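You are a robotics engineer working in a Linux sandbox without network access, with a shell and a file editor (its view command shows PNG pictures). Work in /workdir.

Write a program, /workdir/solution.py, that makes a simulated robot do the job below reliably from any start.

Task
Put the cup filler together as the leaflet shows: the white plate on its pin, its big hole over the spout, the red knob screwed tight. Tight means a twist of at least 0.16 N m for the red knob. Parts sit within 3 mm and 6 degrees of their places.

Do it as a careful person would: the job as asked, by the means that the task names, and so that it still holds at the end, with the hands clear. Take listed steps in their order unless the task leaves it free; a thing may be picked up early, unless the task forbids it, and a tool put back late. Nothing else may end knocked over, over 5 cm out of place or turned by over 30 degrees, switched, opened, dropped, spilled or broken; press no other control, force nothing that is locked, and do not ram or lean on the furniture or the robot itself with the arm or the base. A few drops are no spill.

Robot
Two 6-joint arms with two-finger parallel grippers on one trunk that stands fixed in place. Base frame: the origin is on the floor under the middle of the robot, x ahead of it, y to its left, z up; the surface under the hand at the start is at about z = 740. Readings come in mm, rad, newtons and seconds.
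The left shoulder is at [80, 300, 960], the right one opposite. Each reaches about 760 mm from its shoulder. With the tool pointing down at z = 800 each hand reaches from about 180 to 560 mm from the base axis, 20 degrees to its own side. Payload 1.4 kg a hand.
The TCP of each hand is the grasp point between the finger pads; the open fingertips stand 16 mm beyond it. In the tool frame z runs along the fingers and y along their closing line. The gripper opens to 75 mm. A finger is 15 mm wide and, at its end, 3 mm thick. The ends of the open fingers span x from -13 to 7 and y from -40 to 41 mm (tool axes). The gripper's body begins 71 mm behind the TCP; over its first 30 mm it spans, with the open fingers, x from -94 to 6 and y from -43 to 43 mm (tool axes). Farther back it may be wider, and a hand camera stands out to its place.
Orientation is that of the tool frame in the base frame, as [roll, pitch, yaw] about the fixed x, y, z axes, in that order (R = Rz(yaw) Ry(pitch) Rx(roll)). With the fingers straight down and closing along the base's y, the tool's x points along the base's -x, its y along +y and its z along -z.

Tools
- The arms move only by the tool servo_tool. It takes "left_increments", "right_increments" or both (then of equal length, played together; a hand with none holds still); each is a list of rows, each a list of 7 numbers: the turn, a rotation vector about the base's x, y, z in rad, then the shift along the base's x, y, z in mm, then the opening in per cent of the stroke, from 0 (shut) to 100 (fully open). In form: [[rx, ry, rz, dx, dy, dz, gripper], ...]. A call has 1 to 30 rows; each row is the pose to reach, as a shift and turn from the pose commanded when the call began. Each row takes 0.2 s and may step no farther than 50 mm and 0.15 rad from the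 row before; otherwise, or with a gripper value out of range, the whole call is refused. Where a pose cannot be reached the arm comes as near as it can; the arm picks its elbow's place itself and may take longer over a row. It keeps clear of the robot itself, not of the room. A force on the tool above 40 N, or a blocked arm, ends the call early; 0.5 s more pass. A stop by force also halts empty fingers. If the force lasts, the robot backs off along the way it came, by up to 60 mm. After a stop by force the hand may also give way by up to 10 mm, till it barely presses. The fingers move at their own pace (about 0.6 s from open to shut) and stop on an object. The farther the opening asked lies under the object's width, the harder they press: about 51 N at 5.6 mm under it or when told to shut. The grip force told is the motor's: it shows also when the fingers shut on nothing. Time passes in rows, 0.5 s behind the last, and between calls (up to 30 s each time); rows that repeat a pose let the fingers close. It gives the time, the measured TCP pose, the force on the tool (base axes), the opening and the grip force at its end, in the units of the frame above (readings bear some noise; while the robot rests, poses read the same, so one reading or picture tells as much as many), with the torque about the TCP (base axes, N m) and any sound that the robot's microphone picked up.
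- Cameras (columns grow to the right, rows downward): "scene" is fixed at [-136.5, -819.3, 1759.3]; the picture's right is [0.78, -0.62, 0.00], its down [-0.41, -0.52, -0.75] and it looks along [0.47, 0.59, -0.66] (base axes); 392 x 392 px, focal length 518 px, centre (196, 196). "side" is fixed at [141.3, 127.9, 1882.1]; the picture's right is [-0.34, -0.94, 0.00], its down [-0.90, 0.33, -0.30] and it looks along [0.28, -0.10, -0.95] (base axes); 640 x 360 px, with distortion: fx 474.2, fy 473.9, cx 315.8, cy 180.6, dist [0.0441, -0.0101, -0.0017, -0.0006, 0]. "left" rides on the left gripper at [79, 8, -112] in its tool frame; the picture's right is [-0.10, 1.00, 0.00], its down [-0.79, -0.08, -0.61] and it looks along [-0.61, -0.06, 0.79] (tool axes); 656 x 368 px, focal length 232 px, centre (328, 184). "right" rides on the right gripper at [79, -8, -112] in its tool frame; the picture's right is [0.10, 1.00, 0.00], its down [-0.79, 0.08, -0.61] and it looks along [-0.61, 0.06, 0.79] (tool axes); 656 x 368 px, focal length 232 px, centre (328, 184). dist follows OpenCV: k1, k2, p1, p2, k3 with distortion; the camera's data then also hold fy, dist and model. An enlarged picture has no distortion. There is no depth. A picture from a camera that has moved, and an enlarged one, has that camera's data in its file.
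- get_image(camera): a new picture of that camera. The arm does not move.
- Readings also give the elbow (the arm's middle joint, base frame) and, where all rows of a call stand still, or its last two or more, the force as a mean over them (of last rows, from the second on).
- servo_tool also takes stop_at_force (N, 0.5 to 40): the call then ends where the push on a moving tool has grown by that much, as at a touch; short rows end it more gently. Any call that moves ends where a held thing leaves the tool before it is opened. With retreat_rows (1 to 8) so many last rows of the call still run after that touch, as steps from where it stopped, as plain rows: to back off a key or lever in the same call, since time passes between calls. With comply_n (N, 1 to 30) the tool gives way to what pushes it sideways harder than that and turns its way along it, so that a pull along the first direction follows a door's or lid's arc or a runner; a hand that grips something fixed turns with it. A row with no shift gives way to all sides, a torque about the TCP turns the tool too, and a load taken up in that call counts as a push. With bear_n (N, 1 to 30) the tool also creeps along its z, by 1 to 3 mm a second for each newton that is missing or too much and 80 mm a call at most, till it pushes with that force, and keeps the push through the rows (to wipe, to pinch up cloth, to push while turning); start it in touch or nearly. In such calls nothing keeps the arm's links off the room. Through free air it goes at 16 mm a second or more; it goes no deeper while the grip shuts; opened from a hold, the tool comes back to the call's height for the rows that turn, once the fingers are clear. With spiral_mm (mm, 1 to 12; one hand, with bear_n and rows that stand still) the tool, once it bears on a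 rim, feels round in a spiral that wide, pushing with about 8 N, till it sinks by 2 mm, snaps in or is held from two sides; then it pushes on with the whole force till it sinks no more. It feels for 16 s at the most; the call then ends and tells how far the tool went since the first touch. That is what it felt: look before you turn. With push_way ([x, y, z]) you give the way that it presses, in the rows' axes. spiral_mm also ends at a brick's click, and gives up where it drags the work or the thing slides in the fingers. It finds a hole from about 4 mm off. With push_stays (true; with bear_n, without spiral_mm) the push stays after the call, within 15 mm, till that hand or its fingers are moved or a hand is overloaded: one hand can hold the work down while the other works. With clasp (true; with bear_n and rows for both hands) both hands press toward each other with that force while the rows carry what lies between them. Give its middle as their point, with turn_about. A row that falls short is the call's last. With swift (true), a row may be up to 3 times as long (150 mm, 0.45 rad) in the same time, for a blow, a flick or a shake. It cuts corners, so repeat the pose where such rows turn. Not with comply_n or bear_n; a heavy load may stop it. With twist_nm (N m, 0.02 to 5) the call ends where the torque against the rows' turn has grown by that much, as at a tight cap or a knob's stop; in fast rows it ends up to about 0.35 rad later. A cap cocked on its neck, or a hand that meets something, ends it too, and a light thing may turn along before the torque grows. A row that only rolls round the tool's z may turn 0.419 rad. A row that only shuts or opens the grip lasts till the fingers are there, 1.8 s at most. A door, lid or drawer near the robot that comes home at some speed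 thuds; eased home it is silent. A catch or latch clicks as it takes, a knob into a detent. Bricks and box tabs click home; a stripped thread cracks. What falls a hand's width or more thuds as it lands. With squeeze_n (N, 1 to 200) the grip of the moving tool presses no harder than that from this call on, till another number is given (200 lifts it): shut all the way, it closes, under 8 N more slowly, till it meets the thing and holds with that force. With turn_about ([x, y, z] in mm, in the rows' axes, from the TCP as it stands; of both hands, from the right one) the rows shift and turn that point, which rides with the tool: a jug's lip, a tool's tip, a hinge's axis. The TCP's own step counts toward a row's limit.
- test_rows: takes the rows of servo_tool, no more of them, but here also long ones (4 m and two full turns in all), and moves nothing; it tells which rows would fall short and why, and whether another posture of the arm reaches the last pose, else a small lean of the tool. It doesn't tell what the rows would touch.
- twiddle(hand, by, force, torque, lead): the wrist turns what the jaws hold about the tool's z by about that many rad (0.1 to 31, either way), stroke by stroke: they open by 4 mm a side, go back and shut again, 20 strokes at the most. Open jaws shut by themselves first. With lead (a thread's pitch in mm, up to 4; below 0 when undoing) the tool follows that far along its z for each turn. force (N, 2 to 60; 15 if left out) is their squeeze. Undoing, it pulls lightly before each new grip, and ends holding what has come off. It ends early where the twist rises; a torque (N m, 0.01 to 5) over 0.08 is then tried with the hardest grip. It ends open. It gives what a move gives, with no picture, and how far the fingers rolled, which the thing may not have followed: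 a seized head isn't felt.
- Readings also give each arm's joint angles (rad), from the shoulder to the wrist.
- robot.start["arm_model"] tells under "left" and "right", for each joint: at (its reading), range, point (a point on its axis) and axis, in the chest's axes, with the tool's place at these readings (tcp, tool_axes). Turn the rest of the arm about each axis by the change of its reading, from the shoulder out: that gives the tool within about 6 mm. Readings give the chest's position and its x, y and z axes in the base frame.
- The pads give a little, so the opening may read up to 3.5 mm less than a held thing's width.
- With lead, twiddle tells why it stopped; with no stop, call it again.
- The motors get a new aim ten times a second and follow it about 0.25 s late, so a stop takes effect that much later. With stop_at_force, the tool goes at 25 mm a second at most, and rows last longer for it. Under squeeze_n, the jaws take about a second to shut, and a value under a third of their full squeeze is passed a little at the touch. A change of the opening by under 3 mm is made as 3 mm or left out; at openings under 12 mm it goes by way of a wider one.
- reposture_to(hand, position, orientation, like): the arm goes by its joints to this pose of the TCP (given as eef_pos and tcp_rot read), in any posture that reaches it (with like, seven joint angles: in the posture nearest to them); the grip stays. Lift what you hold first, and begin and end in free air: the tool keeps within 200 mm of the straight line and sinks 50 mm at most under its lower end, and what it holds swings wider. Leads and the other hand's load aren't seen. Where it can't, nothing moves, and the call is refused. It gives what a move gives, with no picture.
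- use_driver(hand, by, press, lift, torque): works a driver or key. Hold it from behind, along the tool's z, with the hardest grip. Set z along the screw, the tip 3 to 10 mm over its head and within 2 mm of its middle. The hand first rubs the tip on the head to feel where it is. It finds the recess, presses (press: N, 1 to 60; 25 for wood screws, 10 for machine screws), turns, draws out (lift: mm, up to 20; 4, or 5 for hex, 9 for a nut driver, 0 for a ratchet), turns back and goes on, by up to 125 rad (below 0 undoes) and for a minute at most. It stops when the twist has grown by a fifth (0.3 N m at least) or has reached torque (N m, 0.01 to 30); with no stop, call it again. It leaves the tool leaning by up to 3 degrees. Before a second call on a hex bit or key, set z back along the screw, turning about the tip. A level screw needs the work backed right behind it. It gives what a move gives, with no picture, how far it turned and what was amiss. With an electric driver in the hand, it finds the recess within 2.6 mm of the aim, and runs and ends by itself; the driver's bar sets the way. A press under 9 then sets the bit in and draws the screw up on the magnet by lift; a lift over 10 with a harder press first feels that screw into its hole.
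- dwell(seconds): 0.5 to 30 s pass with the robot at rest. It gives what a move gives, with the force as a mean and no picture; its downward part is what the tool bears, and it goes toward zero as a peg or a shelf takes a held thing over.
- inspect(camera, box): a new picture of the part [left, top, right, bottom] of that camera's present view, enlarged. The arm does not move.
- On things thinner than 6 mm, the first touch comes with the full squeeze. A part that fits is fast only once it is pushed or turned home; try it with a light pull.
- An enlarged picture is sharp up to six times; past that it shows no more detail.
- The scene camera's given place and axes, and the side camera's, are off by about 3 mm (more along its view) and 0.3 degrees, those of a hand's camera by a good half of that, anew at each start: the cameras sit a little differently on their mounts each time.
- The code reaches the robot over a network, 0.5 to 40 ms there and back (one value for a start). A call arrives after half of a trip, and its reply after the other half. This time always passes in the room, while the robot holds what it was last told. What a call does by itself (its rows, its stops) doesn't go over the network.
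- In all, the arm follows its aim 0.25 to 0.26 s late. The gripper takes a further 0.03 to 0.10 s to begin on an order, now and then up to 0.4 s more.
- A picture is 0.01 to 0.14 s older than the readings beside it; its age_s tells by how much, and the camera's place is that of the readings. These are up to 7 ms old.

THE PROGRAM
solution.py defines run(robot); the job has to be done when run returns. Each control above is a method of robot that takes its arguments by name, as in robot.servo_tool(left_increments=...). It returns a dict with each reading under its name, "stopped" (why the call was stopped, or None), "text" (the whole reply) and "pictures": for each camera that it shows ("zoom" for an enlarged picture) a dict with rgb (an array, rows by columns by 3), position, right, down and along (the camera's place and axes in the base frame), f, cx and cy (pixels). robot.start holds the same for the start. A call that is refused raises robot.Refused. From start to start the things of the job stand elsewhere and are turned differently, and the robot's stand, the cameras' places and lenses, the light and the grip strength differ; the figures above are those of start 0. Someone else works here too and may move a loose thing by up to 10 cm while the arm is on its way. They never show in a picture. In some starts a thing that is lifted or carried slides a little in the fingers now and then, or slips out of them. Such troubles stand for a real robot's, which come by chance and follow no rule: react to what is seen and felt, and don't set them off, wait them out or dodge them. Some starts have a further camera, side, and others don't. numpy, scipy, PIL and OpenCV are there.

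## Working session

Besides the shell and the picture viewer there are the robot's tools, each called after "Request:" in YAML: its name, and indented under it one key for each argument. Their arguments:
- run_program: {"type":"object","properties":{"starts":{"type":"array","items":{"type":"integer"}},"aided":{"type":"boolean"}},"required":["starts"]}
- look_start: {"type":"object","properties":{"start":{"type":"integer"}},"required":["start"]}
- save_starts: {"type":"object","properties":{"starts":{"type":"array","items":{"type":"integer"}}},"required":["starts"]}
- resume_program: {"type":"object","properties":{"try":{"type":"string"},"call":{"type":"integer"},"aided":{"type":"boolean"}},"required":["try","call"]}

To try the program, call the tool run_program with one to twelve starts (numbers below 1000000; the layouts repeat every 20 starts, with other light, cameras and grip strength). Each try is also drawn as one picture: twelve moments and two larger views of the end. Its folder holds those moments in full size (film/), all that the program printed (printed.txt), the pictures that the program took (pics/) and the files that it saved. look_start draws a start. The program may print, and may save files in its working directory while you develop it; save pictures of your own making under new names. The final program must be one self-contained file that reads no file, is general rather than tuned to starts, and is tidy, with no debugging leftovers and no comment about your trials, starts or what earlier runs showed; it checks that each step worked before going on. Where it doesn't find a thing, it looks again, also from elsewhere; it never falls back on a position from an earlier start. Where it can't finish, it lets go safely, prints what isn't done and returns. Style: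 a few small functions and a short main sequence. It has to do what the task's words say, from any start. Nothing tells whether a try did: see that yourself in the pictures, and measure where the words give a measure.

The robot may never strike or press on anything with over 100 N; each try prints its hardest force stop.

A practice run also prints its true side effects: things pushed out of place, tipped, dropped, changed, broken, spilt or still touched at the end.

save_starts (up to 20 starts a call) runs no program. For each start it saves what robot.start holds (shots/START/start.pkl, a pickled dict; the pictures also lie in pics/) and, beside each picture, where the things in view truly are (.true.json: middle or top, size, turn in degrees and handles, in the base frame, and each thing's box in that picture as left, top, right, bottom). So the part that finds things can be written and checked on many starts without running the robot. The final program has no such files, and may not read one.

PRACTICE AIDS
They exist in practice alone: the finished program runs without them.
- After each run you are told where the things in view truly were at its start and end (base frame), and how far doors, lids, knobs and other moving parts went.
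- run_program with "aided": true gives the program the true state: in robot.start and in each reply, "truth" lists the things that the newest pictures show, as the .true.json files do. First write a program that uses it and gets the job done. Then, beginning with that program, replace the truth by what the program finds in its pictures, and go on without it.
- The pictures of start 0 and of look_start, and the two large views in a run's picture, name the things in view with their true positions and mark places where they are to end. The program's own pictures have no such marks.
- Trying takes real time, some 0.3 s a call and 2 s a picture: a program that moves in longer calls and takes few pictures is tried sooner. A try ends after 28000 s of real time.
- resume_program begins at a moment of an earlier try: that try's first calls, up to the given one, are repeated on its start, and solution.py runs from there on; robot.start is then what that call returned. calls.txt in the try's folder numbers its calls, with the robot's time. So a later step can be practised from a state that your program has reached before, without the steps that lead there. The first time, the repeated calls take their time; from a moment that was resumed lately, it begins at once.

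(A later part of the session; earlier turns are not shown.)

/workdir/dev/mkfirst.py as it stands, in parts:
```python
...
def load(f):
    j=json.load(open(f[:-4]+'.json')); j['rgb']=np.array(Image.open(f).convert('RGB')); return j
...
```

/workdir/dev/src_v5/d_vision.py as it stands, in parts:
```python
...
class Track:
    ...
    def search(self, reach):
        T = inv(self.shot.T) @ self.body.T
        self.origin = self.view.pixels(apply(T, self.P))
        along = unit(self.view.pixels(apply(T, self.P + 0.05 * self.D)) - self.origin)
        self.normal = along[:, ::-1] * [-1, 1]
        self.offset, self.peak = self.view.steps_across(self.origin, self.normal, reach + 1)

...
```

View /workdir/runs/030_start148/v123.jpg

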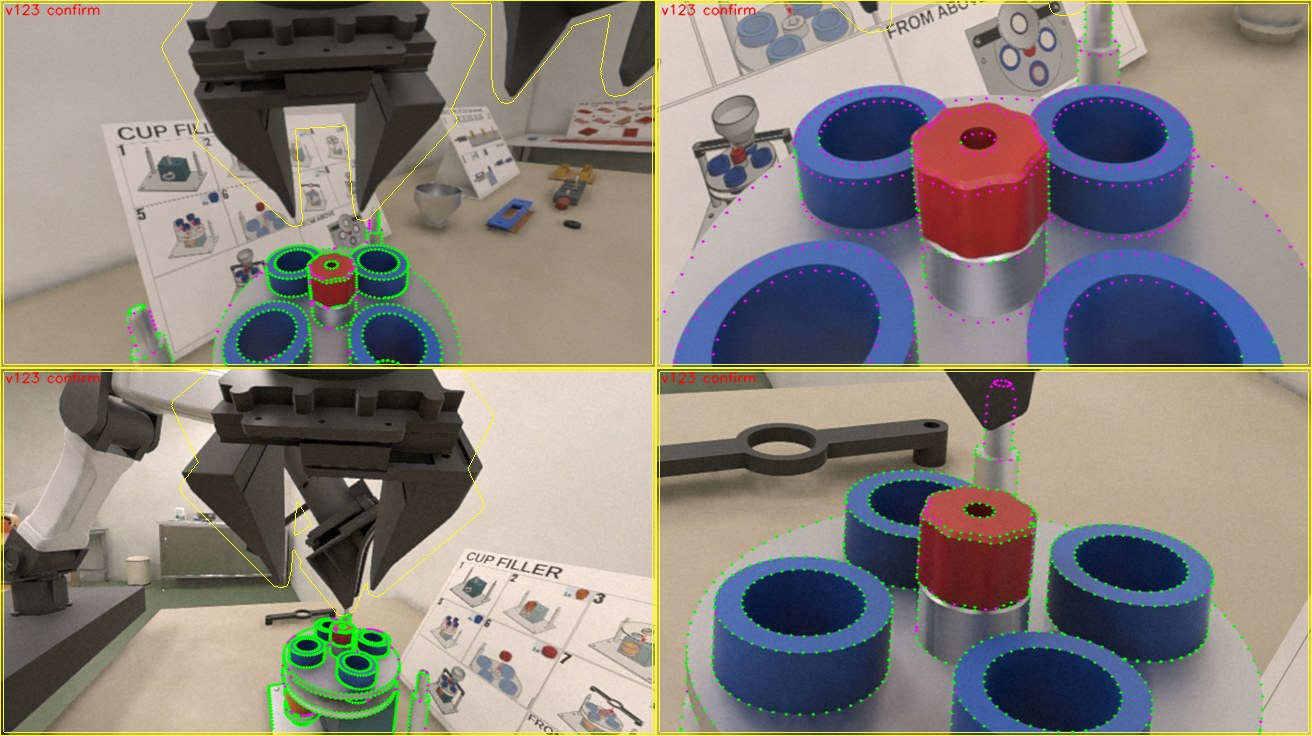

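```bash
cd /workdir && python3 - <<'E'
import json,glob
for f in sorted(glob.glob('runs/030_start148/pics/73[89]*.json')+glob.glob('runs/030_start148/pics/74[01]*.json')): d=json.load(open(f)); print(f[-16:],d.get('position'),d.get('age_s'))
E
sed -n '737,742p' runs/030_start148/calls.txt
awk '/watch v096/,/watch v099/' runs/030_start153/log.txt | sed -E 's/ +/ /g; s/ el [0-9.]+//; s/; the commanded.*//; s/ by w\[[^]]*\] d\[[^]]*\]//; s/ slip.*//' | grep -v "n3 .*gap 4" | cut -c1-150 | head -42
```

```text
737 891.1 s servo_tool
738 891.2 s get_image
739 891.2 s get_image
740 891.5 s inspect
741 891.8 s inspect
742 896.6 s servo_tool
 watch v096 m0.74/235 cams ['0.91', '0.76'] OFF w[ 0.1 0.3 17. ] d[0. 0.1 3.5] | arm w[-0.1 0.2 -0.2] d[-0. -0.2 0.1]
 #582 l n17 at [520. 37. 914.] lag [-0.8 1.7 0.6] F[5.0, -4.0, 0.9] M[0.09, 0.0, -0.01] gap 42.0 
 #583 l n3 at [521. 33. 914.] lag [ 1.4 -3.9 0.6] F[-2.2, 1.8, 0.6] M[-0.09, -0.03, -0.04] gap 29.1 {'squeeze_n': 25} 
 #584 l n18 at [523. 39. 915.] lag [ 1.4 -1.5 0.1] F[-2.3, -1.5, -5.3] M[-0.1, 0.21, 0.03] gap 29.1 {'twist_nm': 0.28} 
 #586 l n17 at [517. 39. 913.] lag [-3.9 3.2 0.5] F[-3.5, 2.5, -1.2] M[-0.05, -0.01, -0.06] gap 42.0 
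 #587 l n3 at [518. 34. 913.] lag [ 1.7 -4.9 -0.6] F[-2.4, -0.7, 0.2] M[0.0, 0.01, -0.08] gap 29.1 {'squeeze_n': 25} 
 #588 l n18 at [522. 43. 913.] lag [ 0.5 0.2 -0.2] F[-3.7, -3.6, -0.8] M[-0.06, 0.17, 0.07] gap 28.8 {'twist_nm': 0.28} 
 #590 l n17 at [511. 38. 910.] lag [-9.2 2.3 -2.5] F[-5.4, 0.0, -1.6] M[0.0, 0.1, -0.1] gap 42.0 
 #591 l n3 at [517. 33. 912.] lag [ 5.3 -4.5 1.9] F[-3.9, 0.1, 0.9] M[-0.09, -0.02, -0.05] gap 30.3 {'squeeze_n': 25} 
 #592 l n18 at [521. 47. 912.] lag [0.1 2.7 0.2] F[2.5, -5.3, -0.3] M[0.0, 0.01, 0.01] gap 29.4 {'twist_nm': 0.28} 
 #594 l n17 at [523. 41. 912.] lag [2.4 4.8 0.4] F[-4.4, 1.3, -1.6] M[-0.04, 0.04, -0.02] gap 42.6 
 #595 l n3 at [525. 36. 913.] lag [ 2.2 -4.3 0.4] F[-3.1, 1.7, 0.2] M[-0.07, -0.04, -0.02] gap 30.9 {'squeeze_n': 25} 
 #596 l n18 at [524. 36. 913.] lag [0.1 0. 0.1] F[-4.2, -2.0, 0.6] M[-0.14, -0.06, 0.06] gap 30.6 {'twist_nm': 0.28} 
 #598 l n17 at [516. 39. 910.] lag [-4.1 3. -1.7] F[-0.8, -2.1, 0.6] M[0.0, 0.09, -0.1] gap 41.7 
 #599 l n3 at [519. 35. 910.] lag [ 3. -3.4 0.4] F[-1.8, -3.5, -0.7] M[0.26, 0.02, -0.02] gap 31.2 {'squeeze_n': 25} 
 #600 l n18 at [523. 43. 910.] lag [-0.2 1.4 -0.4] F[-3.1, -4.0, -0.4] M[0.01, 0.09, 0.02] gap 31.2 {'twist_nm': 0.28} 
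 #602 l n17 at [519. 40. 911.] lag [-1.5 4.3 -0.8] F[-3.6, 0.2, -1.1] M[-0.05, 0.05, -0.1] gap 42.3 
 #603 l n3 at [521. 36. 912.] lag [ 2.5 -4.5 0.9] F[3.7, -5.3, 0.6] M[0.23, 0.2, -0.05] gap 30.9 {'squeeze_n': 25} 
 #604 l n18 at [523. 42. 911.] lag [-0.5 1.9 -0.5] F[1.0, -4.9, -2.6] M[-0.12, 0.33, 0.04] gap 30.0 {'twist_nm': 0.28} 
 watch v097 m0.75/235 cams ['0.88', '0.74'] OFF w[ 0.1 0.2 10.6] d[0.1 0.2 2.7] | arm w[-0.2 0.2 -0.2] d[-0.6 -1.3 -0.3]
 #610 l n17 at [518. 38. 912.] lag [-2.4 2.7 -0.5] F[-1.4, -0.1, 0.0] M[-0.03, 0.09, -0.06] gap 42.0 
 #611 l n3 at [521. 35. 912.] lag [ 3.1 -3.4 0.7] F[3.1, -5.4, 0.2] M[0.21, 0.18, 0.0] gap 31.2 {'squeeze_n': 25} 
 #612 l n18 at [523. 40. 913.] lag [-0.1 -0.2 0.1] F[-2.0, -4.6, -1.6] M[0.03, 0.18, -0.04] gap 30.9 {'twist_nm': 0.28} 
 #614 l n17 at [517. 39. 910.] lag [-3.2 3.4 -1.4] F[1.7, -4.5, 0.4] M[-0.02, 0.07, -0.12] gap 42.3 
 #615 l n3 at [522. 35. 912.] lag [ 4.8 -3.9 1.3] F[0.2, -4.6, 1.0] M[0.1, -0.03, -0.08] gap 29.1 {'squeeze_n': 25} 
 #616 l n18 at [523. 39. 912.] lag [-0.3 0.3 0.4] F[-2.3, -5.4, -1.7] M[-0.16, 0.21, 0.07] gap 29.1 {'twist_nm': 0.28} 
 #618 l n17 at [512. 39. 908.] lag [-9. 3.1 -2.8] F[-4.4, -1.8, -1.5] M[-0.02, 0.07, -0.13] gap 42.3 
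 #619 l n3 at [517. 34. 910.] lag [ 5.2 -4.4 1.3] F[2.5, -6.7, 0.6] M[0.26, 0.18, -0.06] gap 29.7 {'squeeze_n': 25} 
 #620 l n18 at [522. 46. 910.] lag [-0.1 1.6 0.1] F[4.4, -7.9, 0.3] M[0.0, 0.13, 0.02] gap 29.1 {'twist_nm': 0.28} 
 #622 l n17 at [496. 53. 909.] lag [-24.7 17.4 -2.1] F[-12.5, 2.2, 8.1] M[-0.18, -0.21, -0.18] gap 42.0 
 #623 l n3 at [520. 53. 911.] lag [23.9 -0.5 1.7] F[-2.4, 1.3, 0.6] M[0.0, 0.04, -0.02] gap 0.0 {'squeeze_n': 25} 
 #624 l n18 at [544. 39. 913.] lag [ 3.9 -2.2 2. ] F[-3.6, 0.2, -0.5] M[0.01, 0.0, 0.0] gap 0.0 {'twist_nm': 0.28} 
 #626 l n17 at [526. 63. 918.] lag [ 5.6 27. 5.6] F[4.2, 12.7, -0.9] M[0.0, -0.08, 0.17] gap 41.4 
 #627 l n3 at [514. 46. 914.] lag [-12.4 -17.1 -3.5] F[-2.4, 5.5, 1.6] M[0.04, -0.1, 0.05] gap 0.0 {'squeeze_n': 25} 
 #628 l n18 at [534. 45. 907.] lag [ 1.1 -2.1 -6.1] F[-2.1, 5.5, -0.3] M[0.03, -0.06, 0.03] gap 0.0 {'twist_nm': 0.28} 
 #630 l n17 at [493. 23. 909.] lag [-27.9 -13.1 -1.7] F[-3.9, 3.7, -0.3] M[0.05, -0.03, 0.0] gap 42.0 
 #631 l n3 at [494. 20. 909.] lag [ 1.5 -2.2 0.2] F[0.1, -0.1, 0.2] M[0.02, 0.0, 0.02] gap 0.0 {'squeeze_n': 25} 
 #632 l n18 at [508. 67. 910.] lag [ 0.2 -0.2 0.3] F[-3.9, 1.5, -1.2] M[-0.01, -0.01, -0.02] gap 0.0 {'twist_nm': 0.28} 
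 watch v098 m0.49/268 cams ['0.89', '0.72'] OFF w[ 0.9 -0.3 3.8] d[-0.4 1.7 2.4] | arm w[ 0.4 -0.3 0.4] d[1. 1.8 1. ]
 #638 l n17 at [521. 36. 913.] lag [0.5 0. 1.3] F[-3.2, 2.9, -0.4] M[-0.06, -0.01, -0.02] gap 41.7 
 #639 l n3 at [522. 35. 914.] lag [ 1.6 -1. 0.1] F[-0.9, 1.3, 0.5] M[0.0, -0.05, 0.0] gap 29.7 {'squeeze_n': 25} 
 #640 l n18 at [522. 38. 913.] lag [ 0. -0.6 -0.6] F[-6.0, 1.5, -4.3] M[-0.12, 0.12, 0.07] gap 29.1 {'twist_nm': 0.28} 
```

```bash
cd /workdir && cat > dev/t32.py <<'E'
import glob,re,sys,numpy as np
num=lambda s:np.array([float(x) for x in s.split()])
np.set_printoptions(precision=1,suppress=True,linewidth=200,sign=' ')
for pat in sys.argv[1:]:
  for d in sorted(glob.glob(f'/workdir/runs/{pat}*')):
    L=[l for l in open(d+'/log.txt') if l.startswith('    #')]; lag=lambda l:num(re.search(r'lag \[(.*?)\]',l)[1])
    k=[i for i,l in enumerate(L) if "'squeeze_n': 25" in l]
    if not k: continue
    c=np.array([lag(L[i]) for i in k]); r=np.array([lag(L[i-1]) for i in k]); o=np.array([lag(L[i-2]) for i in k]); n=np.linalg.norm(c[:,:2],axis=1)
    print(d.split('/')[-1],len(k),'open',o.mean(0),'back',r.mean(0),'close',c.mean(0),f'max {n.max():.1f} first {n[0]:.1f} {n[1:6].mean():.1f}')
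E
python3 dev/t32.py 029 030; awk '/watch v093/,/watch v095/' runs/030_start153/log.txt | sed -E 's/ +/ /g; s/ el [0-9.]+//; s/; the commanded.*//; s/ slip.*//; s/ M\[[^]]*\]//' | cut -c1-170 | head -17
```

```text
029_start134 25 open [-0.  -0.1  0. ] back [-0.  -0.4  1. ] close [ 0.   0.4 -0.8] max 2.0 first 0.3 0.6
029_start135 25 open [-1.1  0.3  0.1] back [-0.2  0.5  0.5] close [ 0.2  0.  -0.5] max 1.9 first 0.8 0.6
029_start136 24 open [-0.5  0.7  0.2] back [ 0.1  0.9  0.7] close [ 0.7 -1.5 -0.6] max 2.7 first 1.0 1.3
029_start137 25 open [-1.5  1.4  0.1] back [-0.6  0.9  0.9] close [ 0.7 -1.5 -0.5] max 2.9 first 1.2 1.8
029_start138 25 open [-1.6  1.1 -0.3] back [-0.2  0.8  0.8] close [ 0.9 -2.  -0.3] max 3.9 first 1.5 1.7
029_start139 25 open [-0.8  0.5 -0.2] back [-0.1  1.4  1.1] close [ 0.9 -1.6 -0.5] max 3.7 first 2.3 2.6
029_start140 25 open [-1.1  0.6 -0.5] back [-0.4  0.9  0.7] close [ 0.6 -0.8 -0.1] max 2.7 first 0.6 0.7
029_start141 24 open [-0.7  1.3 -0.1] back [-0.3  1.1  1.1] close [ 0.8 -1.2 -0.5] max 2.8 first 0.8 2.1
029_start142 25 open [-0.4  0.5  0.1] back [-0.1  1.5  0.4] close [ 1.5 -2.7 -0.1] max 4.8 first 2.0 2.5
029_start143 24 open [-1.   0.4 -0.1] back [-0.3  0.1  0.8] close [ 0.6 -1.2 -0.4] max 2.8 first 1.6 1.2
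029_start144 25 open [-0.5  0.5  0.2] back [-0.3  1.2  0.7] close [ 0.6 -1.5 -0.6] max 3.1 first 0.3 1.5
029_start145 24 open [-0.7  0.8 -0.2] back [ 0.   0.7  0.9] close [ 0.8 -1.3 -0.3] max 3.1 first 1.3 1.1
030_start146 25 open [-0.1 -0.3  0.3] back [-0.1 -1.3  0.6] close [-0.4  1.5 -0.7] max 3.5 first 0.7 1.1
030_start147 25 open [-0.1 -0.1  0.4] back [-0.   0.1  0.6] close [ 0.1 -0.1 -0.8] max 1.4 first 0.3 0.4
030_start148 25 open [-1.3  1.9 -0.3] back [ 0.1  1.3  0.9] close [ 0.8 -1.8 -0.5] max 3.4 first 0.9 2.0
030_start149 25 open [-1.9  1.2 -0.4] back [-0.4  1.8  0.8] close [ 1.4 -2.6 -0.2] max 4.0 first 2.8 3.2
030_start150 25 open [-0.3  0.4  0.2] back [-0.1  0.6  0.7] close [ 0.3 -0.7 -0.5] max 2.3 first 0.9 0.9
030_start151 25 open [-1.7  2.1 -0.5] back [-0.3  1.4  0.4] close [ 1.4 -2.5 -0.1] max 4.5 first 2.1 3.0
030_start152 25 open [-1.3  1.4  0.2] back [-0.3  0.8  0.1] close [ 1.2 -2.5 -0.1] max 4.0 first 1.9 2.1
030_start153 36 open [ 0.1  0.8 -0.1] back [-2.8  2.8  0.1] close [ 2.2 -3.7  0.2] max 23.9 first 2.2 3.0
030_start31337 25 open [-1.   1.3  0.1] back [-0.6  0.5  0.8] close [ 0.7 -1.1 -0.5] max 2.7 first 0.3 1.1
030_start5002 25 open [-0.7  0.8 -0. ] back [-0.8  1.9  0.6] close [ 1.2 -2.3 -0.4] max 4.1 first 1.1 2.5
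030_start7013 25 open [-1.7  1.  -0.2] back [-0.5  1.5  0.5] close [ 1.2 -2.1 -0.2] max 3.9 first 1.6 2.6
030_start90210 25 open [-0.3  0.3  0.1] back [-0.4 -0.   0.7] close [ 0.3 -0.2 -0.6] max 1.7 first 1.5 0.9
 watch v093 m0.76/189 cams ['0.88', '0.75'] OFF w[ -0.2 -0. -15.1] d[-0.5 -0.3 7.9] | arm w[ 0. -0. -0.1] d[0.2 0.2 0.1]
 #520 l n18 by w[ -0.8 -1.7 -90. ] d[4.1 9.7 1.3] at [523. 41. 917.] lag [ 1.1 0.2 -0. ] F[-4.6, 0.7, -2.2] gap 30.6 {'twist_nm': 0.28} 
 watch v094 m0.77/234 cams ['0.90', '0.75'] OFF w[ 0.1 0.2 -14.3] d[0. 0.1 7.3] | arm w[0.3 0.1 0.2] d[-0.9 -0.7 -0.4]
 #525 l n3 by w[0. 0. 0.] d[0. 0. 0.] at [522. 40. 917.] lag [ 0. 0. -0.2] F[-0.9, 0.7, 0.0] gap 42.6 
 #526 l n17 by w[ 0.5 1.9 88.4] d[-5.1 -8.2 -1. ] at [521. 36. 919.] lag [0.7 0.2 1.4] F[-3.1, 2.5, -1.1] gap 42.6 
 #527 l n3 by w[0. 0. 0.] d[0. 0. 0.] at [522. 34. 918.] lag [ 0.5 -2.1 -0.4] F[-0.9, 0.8, -0.6] gap 30.9 {'squeeze_n': 25} 
 #528 l n18 by w[ -0.7 -2.1 -89.9] d[3.1 9.8 1.4] at [523. 39. 918.] lag [ 1.7 -0.9 0.1] F[-2.6, 0.1, 0.0] gap 30.9 {'twist_nm': 0.28} 
 #529 l n3 by w[0. 0. 0.] d[0. 0. 0.] at [522. 41. 918.] lag [-1. 1.9 -0.3] F[-1.6, -0.4, -0.6] gap 42.0 
 #530 l n17 by w[ 1.2 2.9 89.7] d[-5. -8.9 -2.5] at [519. 36. 918.] lag [-1. 0.8 0.8] F[-2.8, 2.8, -2.3] gap 42.0 
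 #531 l n3 by w[0. 0. 0.] d[0. 0. 0.] at [520. 34. 918.] lag [ 0.6 -2.8 0.1] F[3.0, -1.4, 1.8] gap 30.9 {'squeeze_n': 25} 
 #532 l n18 by w[ -0.7 -2.1 -89.9] d[ 4.7 11.5 1.3] at [523. 41. 918.] lag [1.4 0.2 0.2] F[-3.0, -0.1, -2.2] gap 30.9 {'twist_nm': 0.28} 
 #533 l n3 by w[0. 0. 0.] d[0. 0. 0.] at [520. 43. 917.] lag [-2.9 1.4 -0.7] F[-2.9, 0.7, -0.9] gap 41.7 
 #534 l n17 by w[ 0.6 2.1 90.4] d[ -2.8 -11.1 -2. ] at [521. 36. 917.] lag [0.6 0.6 1. ] F[-2.2, 3.5, -0.4] gap 41.7 
 #535 l n3 by w[0. 0. 0.] d[0. 0. 0.] at [522. 34. 917.] lag [ 1. -2.1 -0.8] F[2.1, -2.2, 1.6] gap 30.9 {'squeeze_n': 25} 
 #536 l n18 by w[ -0.7 -2.1 -89.9] d[3.2 9. 1.3] at [523. 39. 917.] lag [ 1.5 -0.2 0.2] F[2.5, -2.3, -0.4] gap 30.6 {'twist_nm': 0.28} 
 #537 l n3 by w[0. 0. 0.] d[0. 0. 0.] at [522. 40. 916.] lag [-1.7 0.9 -0.9] F[3.3, -0.5, 0.2] gap 41.7 
 #538 l n17 by w[ 0.8 2.3 89.4] d[-4.6 -8.2 -1.1] at [519. 37. 917.] lag [-1.6 1.7 0.6] F[-2.9, 2.2, -1.0] gap 41.7 
```

```bash
cd /workdir && ls src dev && wc -l src/*.py && cat src/h_job.py
```

```text
dev:
P1.pkl
base.py
cal_fix.py
cal_parts.py
calib.py
drop.py
ed.py
err.pkl
fall0.py
first
fix.pkl
frames.py
go.py
hooks.py
kin.py
lg.py
lg.sh
lib.py
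mkfirst.py
models0.py
models1.py
mont.py
ok.py
p.py
parts.pkl
pnp.pkl
pnp.py
probe.py
recal.py
recal2.py
recal3.py
rs.py
safe_v1.py
sq.py
src_v1
src_v2
src_v3
src_v4
src_v5
st.py
t1.py
t1.txt
t10.py
t11.py
t12.py
t13.py
t14.py
t15.py
t2.py
t20.py
t21.py
t22.py
t23.py
t24.py
t25.py
t26.py
t3.py
t30.py
t31.py
t32.py
t4.py
t5.py
t6.py
t7.py
t8.py
t9.py
vis0.py
x1.py
x2.py
x3.py
x4.py
x5.py
x6.py
x7.py

src:
a_geometry.py
b_shapes.py
c_models.py
d_vision.py
e_arm.py
f_scene.py
g_cell.py
h_job.py
   98 src/a_geometry.py
  115 src/b_shapes.py
  120 src/c_models.py
  285 src/d_vision.py
  182 src/e_arm.py
   87 src/f_scene.py
  209 src/g_cell.py
  373 src/h_job.py
 1469 total
# ---------------------------------------------------------------- planning a grasp

ROUND = np.arange(0, 360, 7.5) * DEG
BETWEEN_LOBES = ROUND[np.cos(8 * ROUND) < 0]
SEAT_LEANS, ANY_LEAN = np.arange(25, 76, 5) * DEG, np.arange(-180, 180, 5) * DEG
BENCH = np.mgrid[300:561:20, 140:441:20, TABLE:TABLE + 1].reshape(3, -1).T

# grip: the tool's pose in the part's frame. start, goal: the part's poses. mounting: whether the goal is its seat.
Plan = namedtuple('Plan', 'cost arm part grip width start goal mounting', defaults=[None] * 7)


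def retreat(T, grip):
    """The direction from which the hand comes to a part at T."""
    return UP if stands(T) else -(T @ grip)[:3, 2]


class Planner:
    """Works out how one arm can move one part."""

    def __init__(self, cell, arm, part):
        self.arm, self.part, self.kind, self.things = arm, part, part.kind, cell.things(part)

    def straddles(self, T, grip, width):
        """Whether the half open fingers get round the part without a touch."""
        P, way = apply(grip, gripper_skin(width + 10)), retreat(T, grip) @ T[:3, :3]
        return all(self.kind.shape.distance(P + step * way).min() > 1.2 for step in (0, 10, 20))

    def strain(self, T, shifts, gap):
        """A cost of working at T, and at shifts from there, that grows as joints and obstacles near their limits."""
        if T[2, 2] > -0.2 or T[1, 1] < -0.3 or abs(T[2, 1]) > 0.35:
            return np.inf
        poses = [T] + [at(*shift) @ T for shift in shifts]
        room = min(self.arm.room(poses[0]), self.arm.room(poses[-1]))
        if room < 0.02:
            return np.inf
        free = np.min([clearances(T, gap, self.things) for T in poses], axis=0)
        cost = (np.maximum(10 - free, 0) ** 2).sum() + (25 * max(0.35 - room, 0)) ** 2 + 50 * abs(T[2, 1])
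        cost += 60 * sum(norm(twist_between(T, failed) * LEVER) < 90 for failed in self.arm.mishaps)
        return cost if free.min() > 0 else np.inf

    def on_table(self, T, grip, width):
        """The strain of taking the part from the table at T, or of putting it there."""
        way = retreat(T, grip)
        cost = self.strain(T @ grip, [25 * way, 60 * way + 10 * UP], width + 19) + max(-self.arm.side * T[1, 3], 0)
        return cost if np.isfinite(cost) and self.straddles(T, grip, width) else np.inf

    def on_seat(self, goals, grip, width):
        """The strain of mounting the part, for each of its turns on the seat. The knob is turned on from there."""
        rise = max(TABLE + MACHINE.height + 20 - goals[0][2, 3], self.kind.gates[0] + 20)
        costs = [self.strain(lifted(T @ grip, 4), [25 * UP, rise * UP], width + 8) for T in goals]
        return np.max([np.roll(costs, k) for k in range(13 if self.kind is KNOB_KIND else 1)], axis=0)

    def plans(self, start, goal, mounting):
        """The ways to bring the part from start to goal, turned about its axis as far as is allowed there."""
        period = self.kind.period * (mounting and self.kind is not KNOB_KIND)
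        goals = [goal @ at(yaw=angle) for angle in ROUND] if mounting else [goal]
        angles = BETWEEN_LOBES if self.kind is KNOB_KIND and stands(start) else ROUND
        for lean, (width, spot) in product(SEAT_LEANS if mounting else ANY_LEAN, self.kind.holds):
            pinch = tool(spot, 0, lean) @ at(*-PINCH)
            placing = self.on_seat(goals, pinch, width) if mounting else self.on_table(goal, pinch, width)
            headings = np.array([heading_of(T @ pinch) for T in goals])
            for angle in angles if np.isfinite(placing).any() else ():
                grip = at(yaw=angle) @ pinch
                costs = placing + np.abs(headings - heading_of(start @ grip)) * (30 if period else 1)
                if period:
                    costs[np.abs(wrap(ROUND - angle, period)) > 0.01] = np.inf
                cost = costs.min() + self.on_table(start, grip, width) + (lean / DEG - 25) * 1.5 * mounting
                if np.isfinite(cost):
                    end = goals[costs.argmin()] @ at(yaw=-angle)
                    yield Plan(cost, self.arm, self.part, grip, width, start, end, mounting)

    def stations(self):
        """Poses, upright and lying, in which the part can be let go on near and far free places of the table."""
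        places = BENCH * (1, self.arm.side, 1)
        free = np.min([thing.shape.distance(apply(inv(thing.T), places + 5 * UP)) for thing in self.things], axis=0)
        free = np.minimum(free, self.kind.size + 70)
        spots = [places[np.argmax(free - 0.4 * norm(BENCH[:, :2] - wish, axis=1))] for wish in ((330, 280), (470, 320))]
        lying = (tilt_of(self.kind.fallen[0]), 105 * DEG) if self.kind.fallen else ()
        tilts = [0] + [side * tilt for tilt in lying for side in (1, -1)]
        return [at(*spot) @ self.kind.shape.resting(tilt) for tilt in tilts for spot in spots]

    def detour(self, seat):
        """The first of the fewest moves from station to station after which the part can be brought to the seat."""
        stations, reached = dict(enumerate(self.stations())), [(Plan(0), self.part.T)]
        while reached:
            moves = [(first, easiest(self.plans(T, goal, False)), k)
                     for first, T in reached for k, goal in stations.items()]
            reached = []
            for first, move, k in sorted(moves, key=lambda m: m[0].cost + m[1].cost):
                if move.arm and stations.pop(k, None) is not None:
                    rest = self.kind.rested(move.goal)
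                    cost = first.cost + move.cost + 400 * abs(tilt_of(rest) - tilt_of(move.goal))
                    reached.append(((first if first.arm else move)._replace(cost=cost), rest))
            best = easiest(first._replace(cost=first.cost + easiest(self.plans(T, seat, True)).cost)
                           for first, T in reached)
            if best.arm:
                return best
        return Plan(np.inf)


def easiest(plans):
    """The easiest of the plans in which the arm keeps away from the robot's body."""
    for plan in sorted((plan for plan in plans if np.isfinite(plan.cost)), key=lambda plan: plan.cost):
        a, b = plan.start @ plan.grip, plan.goal @ plan.grip
        if not plan.arm.nears_body(lifted(a, 100), a, lifted(a, 100), lifted(b, 50), b):
            return plan
    return Plan(np.inf)


def next_move(cell, kind, seat):
    """The easiest move of a part of this kind to the seat or, failing that, to where it can be taken better."""
    planners = [Planner(cell, arm, part) for part in cell.loose for arm in cell.arms
                if part.kind is kind and arm.side * part.T[1, 3] > -130]
    move = easiest(plan for planner in planners for plan in planner.plans(planner.part.T, seat, True))
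    move = move if move.arm else easiest(planner.detour(seat) for planner in planners)
    if not move.arm:
        raise Trouble(f'no {kind.name} is found within reach')
    return move


# ---------------------------------------------------------------- taking and placing

SWEEP, PITCH, TWIST = 90 * DEG, 1.25, 0.28


class Seat:
    """Where a part belongs on its parent."""

    def __init__(self, parent, place):
        self.parent, self.place = parent, place

    def over(self, height=0):
        return lifted(self.parent.T @ self.place, height)

    def height_of(self, part):
        return part.T[2, 3] - self.over()[2, 3]

    def turn_to(self, yaw):
        self.place = at(*self.place[:3, 3], yaw - yaw_of(self.parent.T))


def next_seat(cell, kind):
    mounted = {part.kind: part for part in cell.mounted}
    if kind is CUP_KIND:
        seats = [Seat(mounted[WHEEL_KIND], at(ARM * x, ARM * y, 6 - 21)) for x, y in QUARTERS]
        empty = [seat for seat in seats if all(norm((seat.over() - part.T)[:3, 3]) > 20 for part in cell.mounted)]
        return max(empty, key=lambda seat: seat.over()[:2, 3] @ (1, 0.7))
    if kind is HOPPER_KIND:
        return Seat(mounted[BRIDGE_KIND], at(z=24 - 12))
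    return Seat(cell.machine, {SPOUT_KIND: at(-ARM, 0, 45.7), PLATE_KIND: at(z=105), WHEEL_KIND: at(z=127),
                               KNOB_KIND: at(z=148.9), BRIDGE_KIND: at(ARM, 0, 138.9)}[kind])


def take(cell, chosen):
    """Pinch the part as planned and lift it."""
    arm, part, grip = chosen.arm, chosen.part, chosen.grip
    way, planned = retreat(part.T, grip), part.T
    over = ((apply(part.T, part.shape.P) - apply(part.T @ grip, PINCH)) @ way).max() + 7
    arm.opening = min(chosen.width + 19, STROKE)
    cell.travel(arm, at(*way * (over + 35)) @ part.T @ grip)
    for height in (over + 8, 0, 0, 0):
        if not cell.relook(arm, part) or norm((part.T - planned)[:3, 3]) > 25:
            raise Trouble(f'the {part.kind.name} is no longer where it was')
        goal = at(*way * height) @ part.T @ grip
        miss = twist_between(arm.T @ at(*PINCH), goal @ at(*PINCH))
        if height == 0 and (np.abs(miss) < doubt(1.5, 3, 1.8, 1.2)).all():
            break
        arm.move(goal, pace=10)
        if norm((goal - arm.T)[:3, 3]) > 12:
            raise Trouble(f'the {arm.hand} hand does not get to the {part.kind.name}')
    arm.grip(0)
    cell.loose.remove(part)
    arm.load, part.held, part.width, part.source = part, inv(arm.T) @ part.T, chosen.width, (part.T, arm.q, arm.T)
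    arm.check_hold()
    arm.move(lifted(arm.T, 15), lifted(at(*way * (10 if stands(part.T) else 45)) @ arm.T, 15), pace=10)
    arm.check_hold()


def carry(cell, arm, seat):
    """Bring the held part over its seat, and the other hand's camera to where it sees that from the side."""
    gate = arm.load.kind.gates[0]
    cell.travel(arm, seat.over(gate + 15) @ inv(arm.load.held))
    cell.post(arm.mate, seat.over(gate)[:3, 3])
    cell.watch(arm)


def steer(cell, arm, seat, height):
    """Move the held part, by sight, until it is square over its seat."""
    part = arm.load
    for _ in range(5):
        miss = twist_between(part.T, seat.over(height))
        square = norm(miss[:2]) < DEG and abs(miss[2]) * part.kind.size < 1.2
        if square and norm(miss[3:5]) < 0.7 and abs(miss[5]) < 2.5:
            return
        arm.move(nudged(part.T, miss * (1 if norm(miss[3:]) > 3 else 0.6)) @ inv(part.held), pace=8)
        if norm(arm.force) > 25:
            raise Trouble(f'something is in the way of the {part.kind.name}')
        cell.watch(arm)


def lower(cell, arm, seat, height):
    """Lower the held part to a height over its seat. Returns the height that it truly gets to."""
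    arm.move(seat.over(height) @ inv(arm.load.held), pace=3)
    cell.watch(arm)
    return seat.height_of(arm.load)


def thread(cell, arm, seat):
    """Lower the held part into each of its guides, backing off where it sticks."""
    kind = arm.load.kind
    for gate in kind.gates:
        for _ in range(5):
            steer(cell, arm, seat, gate + 4)
            if lower(cell, arm, seat, max(gate - 6, 0)) < gate - 2.8:
                break
        else:
            raise Trouble(f'the {kind.name} does not go into its guide')


def settle(cell, arm, seat):
    """Lower the held part the rest of the way, into the middle of its play."""
    part, parent = arm.load, seat.parent
    seat = Seat(Posed(parent.T if parent.anchor is None else parent.anchor), seat.place)
    for _ in range(5):
        miss = twist_between(part.T, seat.over())
        if miss[5] > -1.5 and norm(miss[3:5]) < 1.2 and abs(miss[2]) < DEG:
            break
        lower(cell, arm, seat, 0)
    if seat.height_of(part) > 4:
        raise Trouble(f'the {part.kind.name} sticks above its seat')


def wring(arm, seat, angle, **options):
    """One clockwise stroke round the stud. Returns why it stopped, if so."""
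    stud = seat.over()[:3, 3]
    return arm.move(*(nudged(arm.T, np.r_[-a * UP, 0, 0, 0], stud) for a in np.linspace(0, angle, 17)[1:]), **options)


def screw(cell, arm, seat, grip):
    """Turn the knob down its stud until it is down and two strokes in a row meet the full twist; returns whether
    they do. A short last stroke, in which a light grip slides round, takes up the recoil of those stops."""
    knob, height, stops = arm.load, seat.height_of(arm.load), 0
    knob.source = None
    for stroke in range(45):
        stopped = wring(arm, seat, SWEEP, twist_nm=TWIST)
        height = max(height - PITCH * SWEEP / (2 * np.pi), 0)
        if stopped or stroke % 6 == 0:
            knob.held = inv(arm.T) @ at(*seat.over(height)[:3, 3], yaw_of(arm.T @ knob.held))
            with suppress(Trouble):
                cell.watch(arm)
                height = seat.height_of(knob)
        stops = stops + 1 if stopped and arm.holds() and height < 1.5 else 0
        if stops == 2:
            arm.grip(0, squeeze=14)
            wring(arm, seat, 28 * DEG)
            seat.turn_to(yaw_of(knob.T))
            return True
        arm.grip(knob.width + 12)
        arm.move(seat.over(height) @ grip)
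        arm.grip(0, squeeze=25)
    return False


def let_go(arm):
    way = retreat(arm.T @ arm.load.held, inv(arm.load.held))
    arm.grip(max(arm.gap, arm.load.width) + 10)
    arm.load = None
    arm.move(at(*45 * way) @ arm.T, pace=12)


def set_down(cell, arm, place):
    cell.travel(arm, lifted(place, 20) @ inv(arm.load.held))
    arm.move(lifted(place, -2) @ inv(arm.load.held), pace=4)
    arm.check_hold()


def put_back(cell, arm):
    """Empty the hand; what it still holds goes back to where it was taken from."""
    if arm.holds() and arm.load.source:
        place, *sighting = arm.load.source
        arm.rely_on(*sighting)
        with suppress(Trouble):
            set_down(cell, arm, place)
    let_go(arm)


def leave(cell, arm, place):
    """Put the held part down on the table, to be taken again."""
    part = arm.load
    set_down(cell, arm, place)
    let_go(arm)
    part.T = part.kind.rested(place)
    cell.loose.append(part)


def fetch(cell, kind, seat):
    """Take a part of this kind in a grip that suits its seat; one that lies awkwardly is first put down elsewhere."""
    for _ in range(5):
        cell.park(*cell.arms)
        move = next_move(cell, kind, seat.over())
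        take(cell, move)
        if move.mounting:
            return move
        leave(cell, move.arm, move.goal)
    raise Trouble(f'the {kind.name} cannot be turned upright')


def take_off(cell, move):
    """A knob that spins freely is upside down, which does not show. Put it back on the table, known as such."""
    arm, knob = move.arm, move.part
    knob.held = inv(move.grip)
    if arm.move(lifted(arm.T, 20), stop_at_force=8):
        raise Trouble('the knob is stuck on its stud')
    arm.grip(0)
    leave(cell, arm, move.start)
    knob.T = knob.T @ KNOB.resting(np.pi)


def mount(cell, kind, turned_over=False):
    """Take one part of this kind to its seat and see that it is there."""
    seat = next_seat(cell, kind)
    move = fetch(cell, kind, seat)
    arm = move.arm
    seat.turn_to(yaw_of(move.goal))
    carry(cell, arm, seat)
    thread(cell, arm, seat)
    if kind is not KNOB_KIND:
        settle(cell, arm, seat)
    elif not screw(cell, arm, seat, move.grip):
        if turned_over:
            raise Trouble('the knob does not get tight')
        take_off(cell, move)
        return mount(cell, kind, turned_over=True)
    let_go(arm)
    if not (cell.confirm(kind, seat.over()) or cell.finds_seated(kind, seat.over())):
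        raise Trouble(f'the {kind.name} has not stayed on its seat')


def empty_hands(cell):
    for arm in cell.arms:
        if arm.load:
            put_back(cell, arm)


def persist(cell, kind, attempts=8):
    """Mount a part; after a mishap, empty the hands, look over the table again and start afresh."""
    for attempt in range(attempts):
        try:
            if attempt or not cell.machine:
                cell.survey([(kind, rest) for rest in kind.fallen * (attempt > 0) + kind.propped * (attempt > 1)])
            if attempt and kind is not KNOB_KIND and cell.finds_seated(kind, next_seat(cell, kind).over()):
                return
            return mount(cell, kind)
        except Trouble as trouble:
            reason = trouble
        for arm in cell.arms:
            arm.mishaps.append(arm.T)
        empty_hands(cell)
    raise reason


def run(robot):
    cell = Cell(robot)
    todo = [kind for kind in KINDS for _ in range(kind.count)]
    try:
        while todo:
            persist(cell, todo[0])
            del todo[0]
    except (Trouble, robot.Refused) as trouble:
        print(f'Stopped: {trouble}. Not mounted: {", ".join(kind.name for kind in todo)}.')
    with suppress(Trouble, robot.Refused):
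        empty_hands(cell)
        cell.park(*cell.arms)
```

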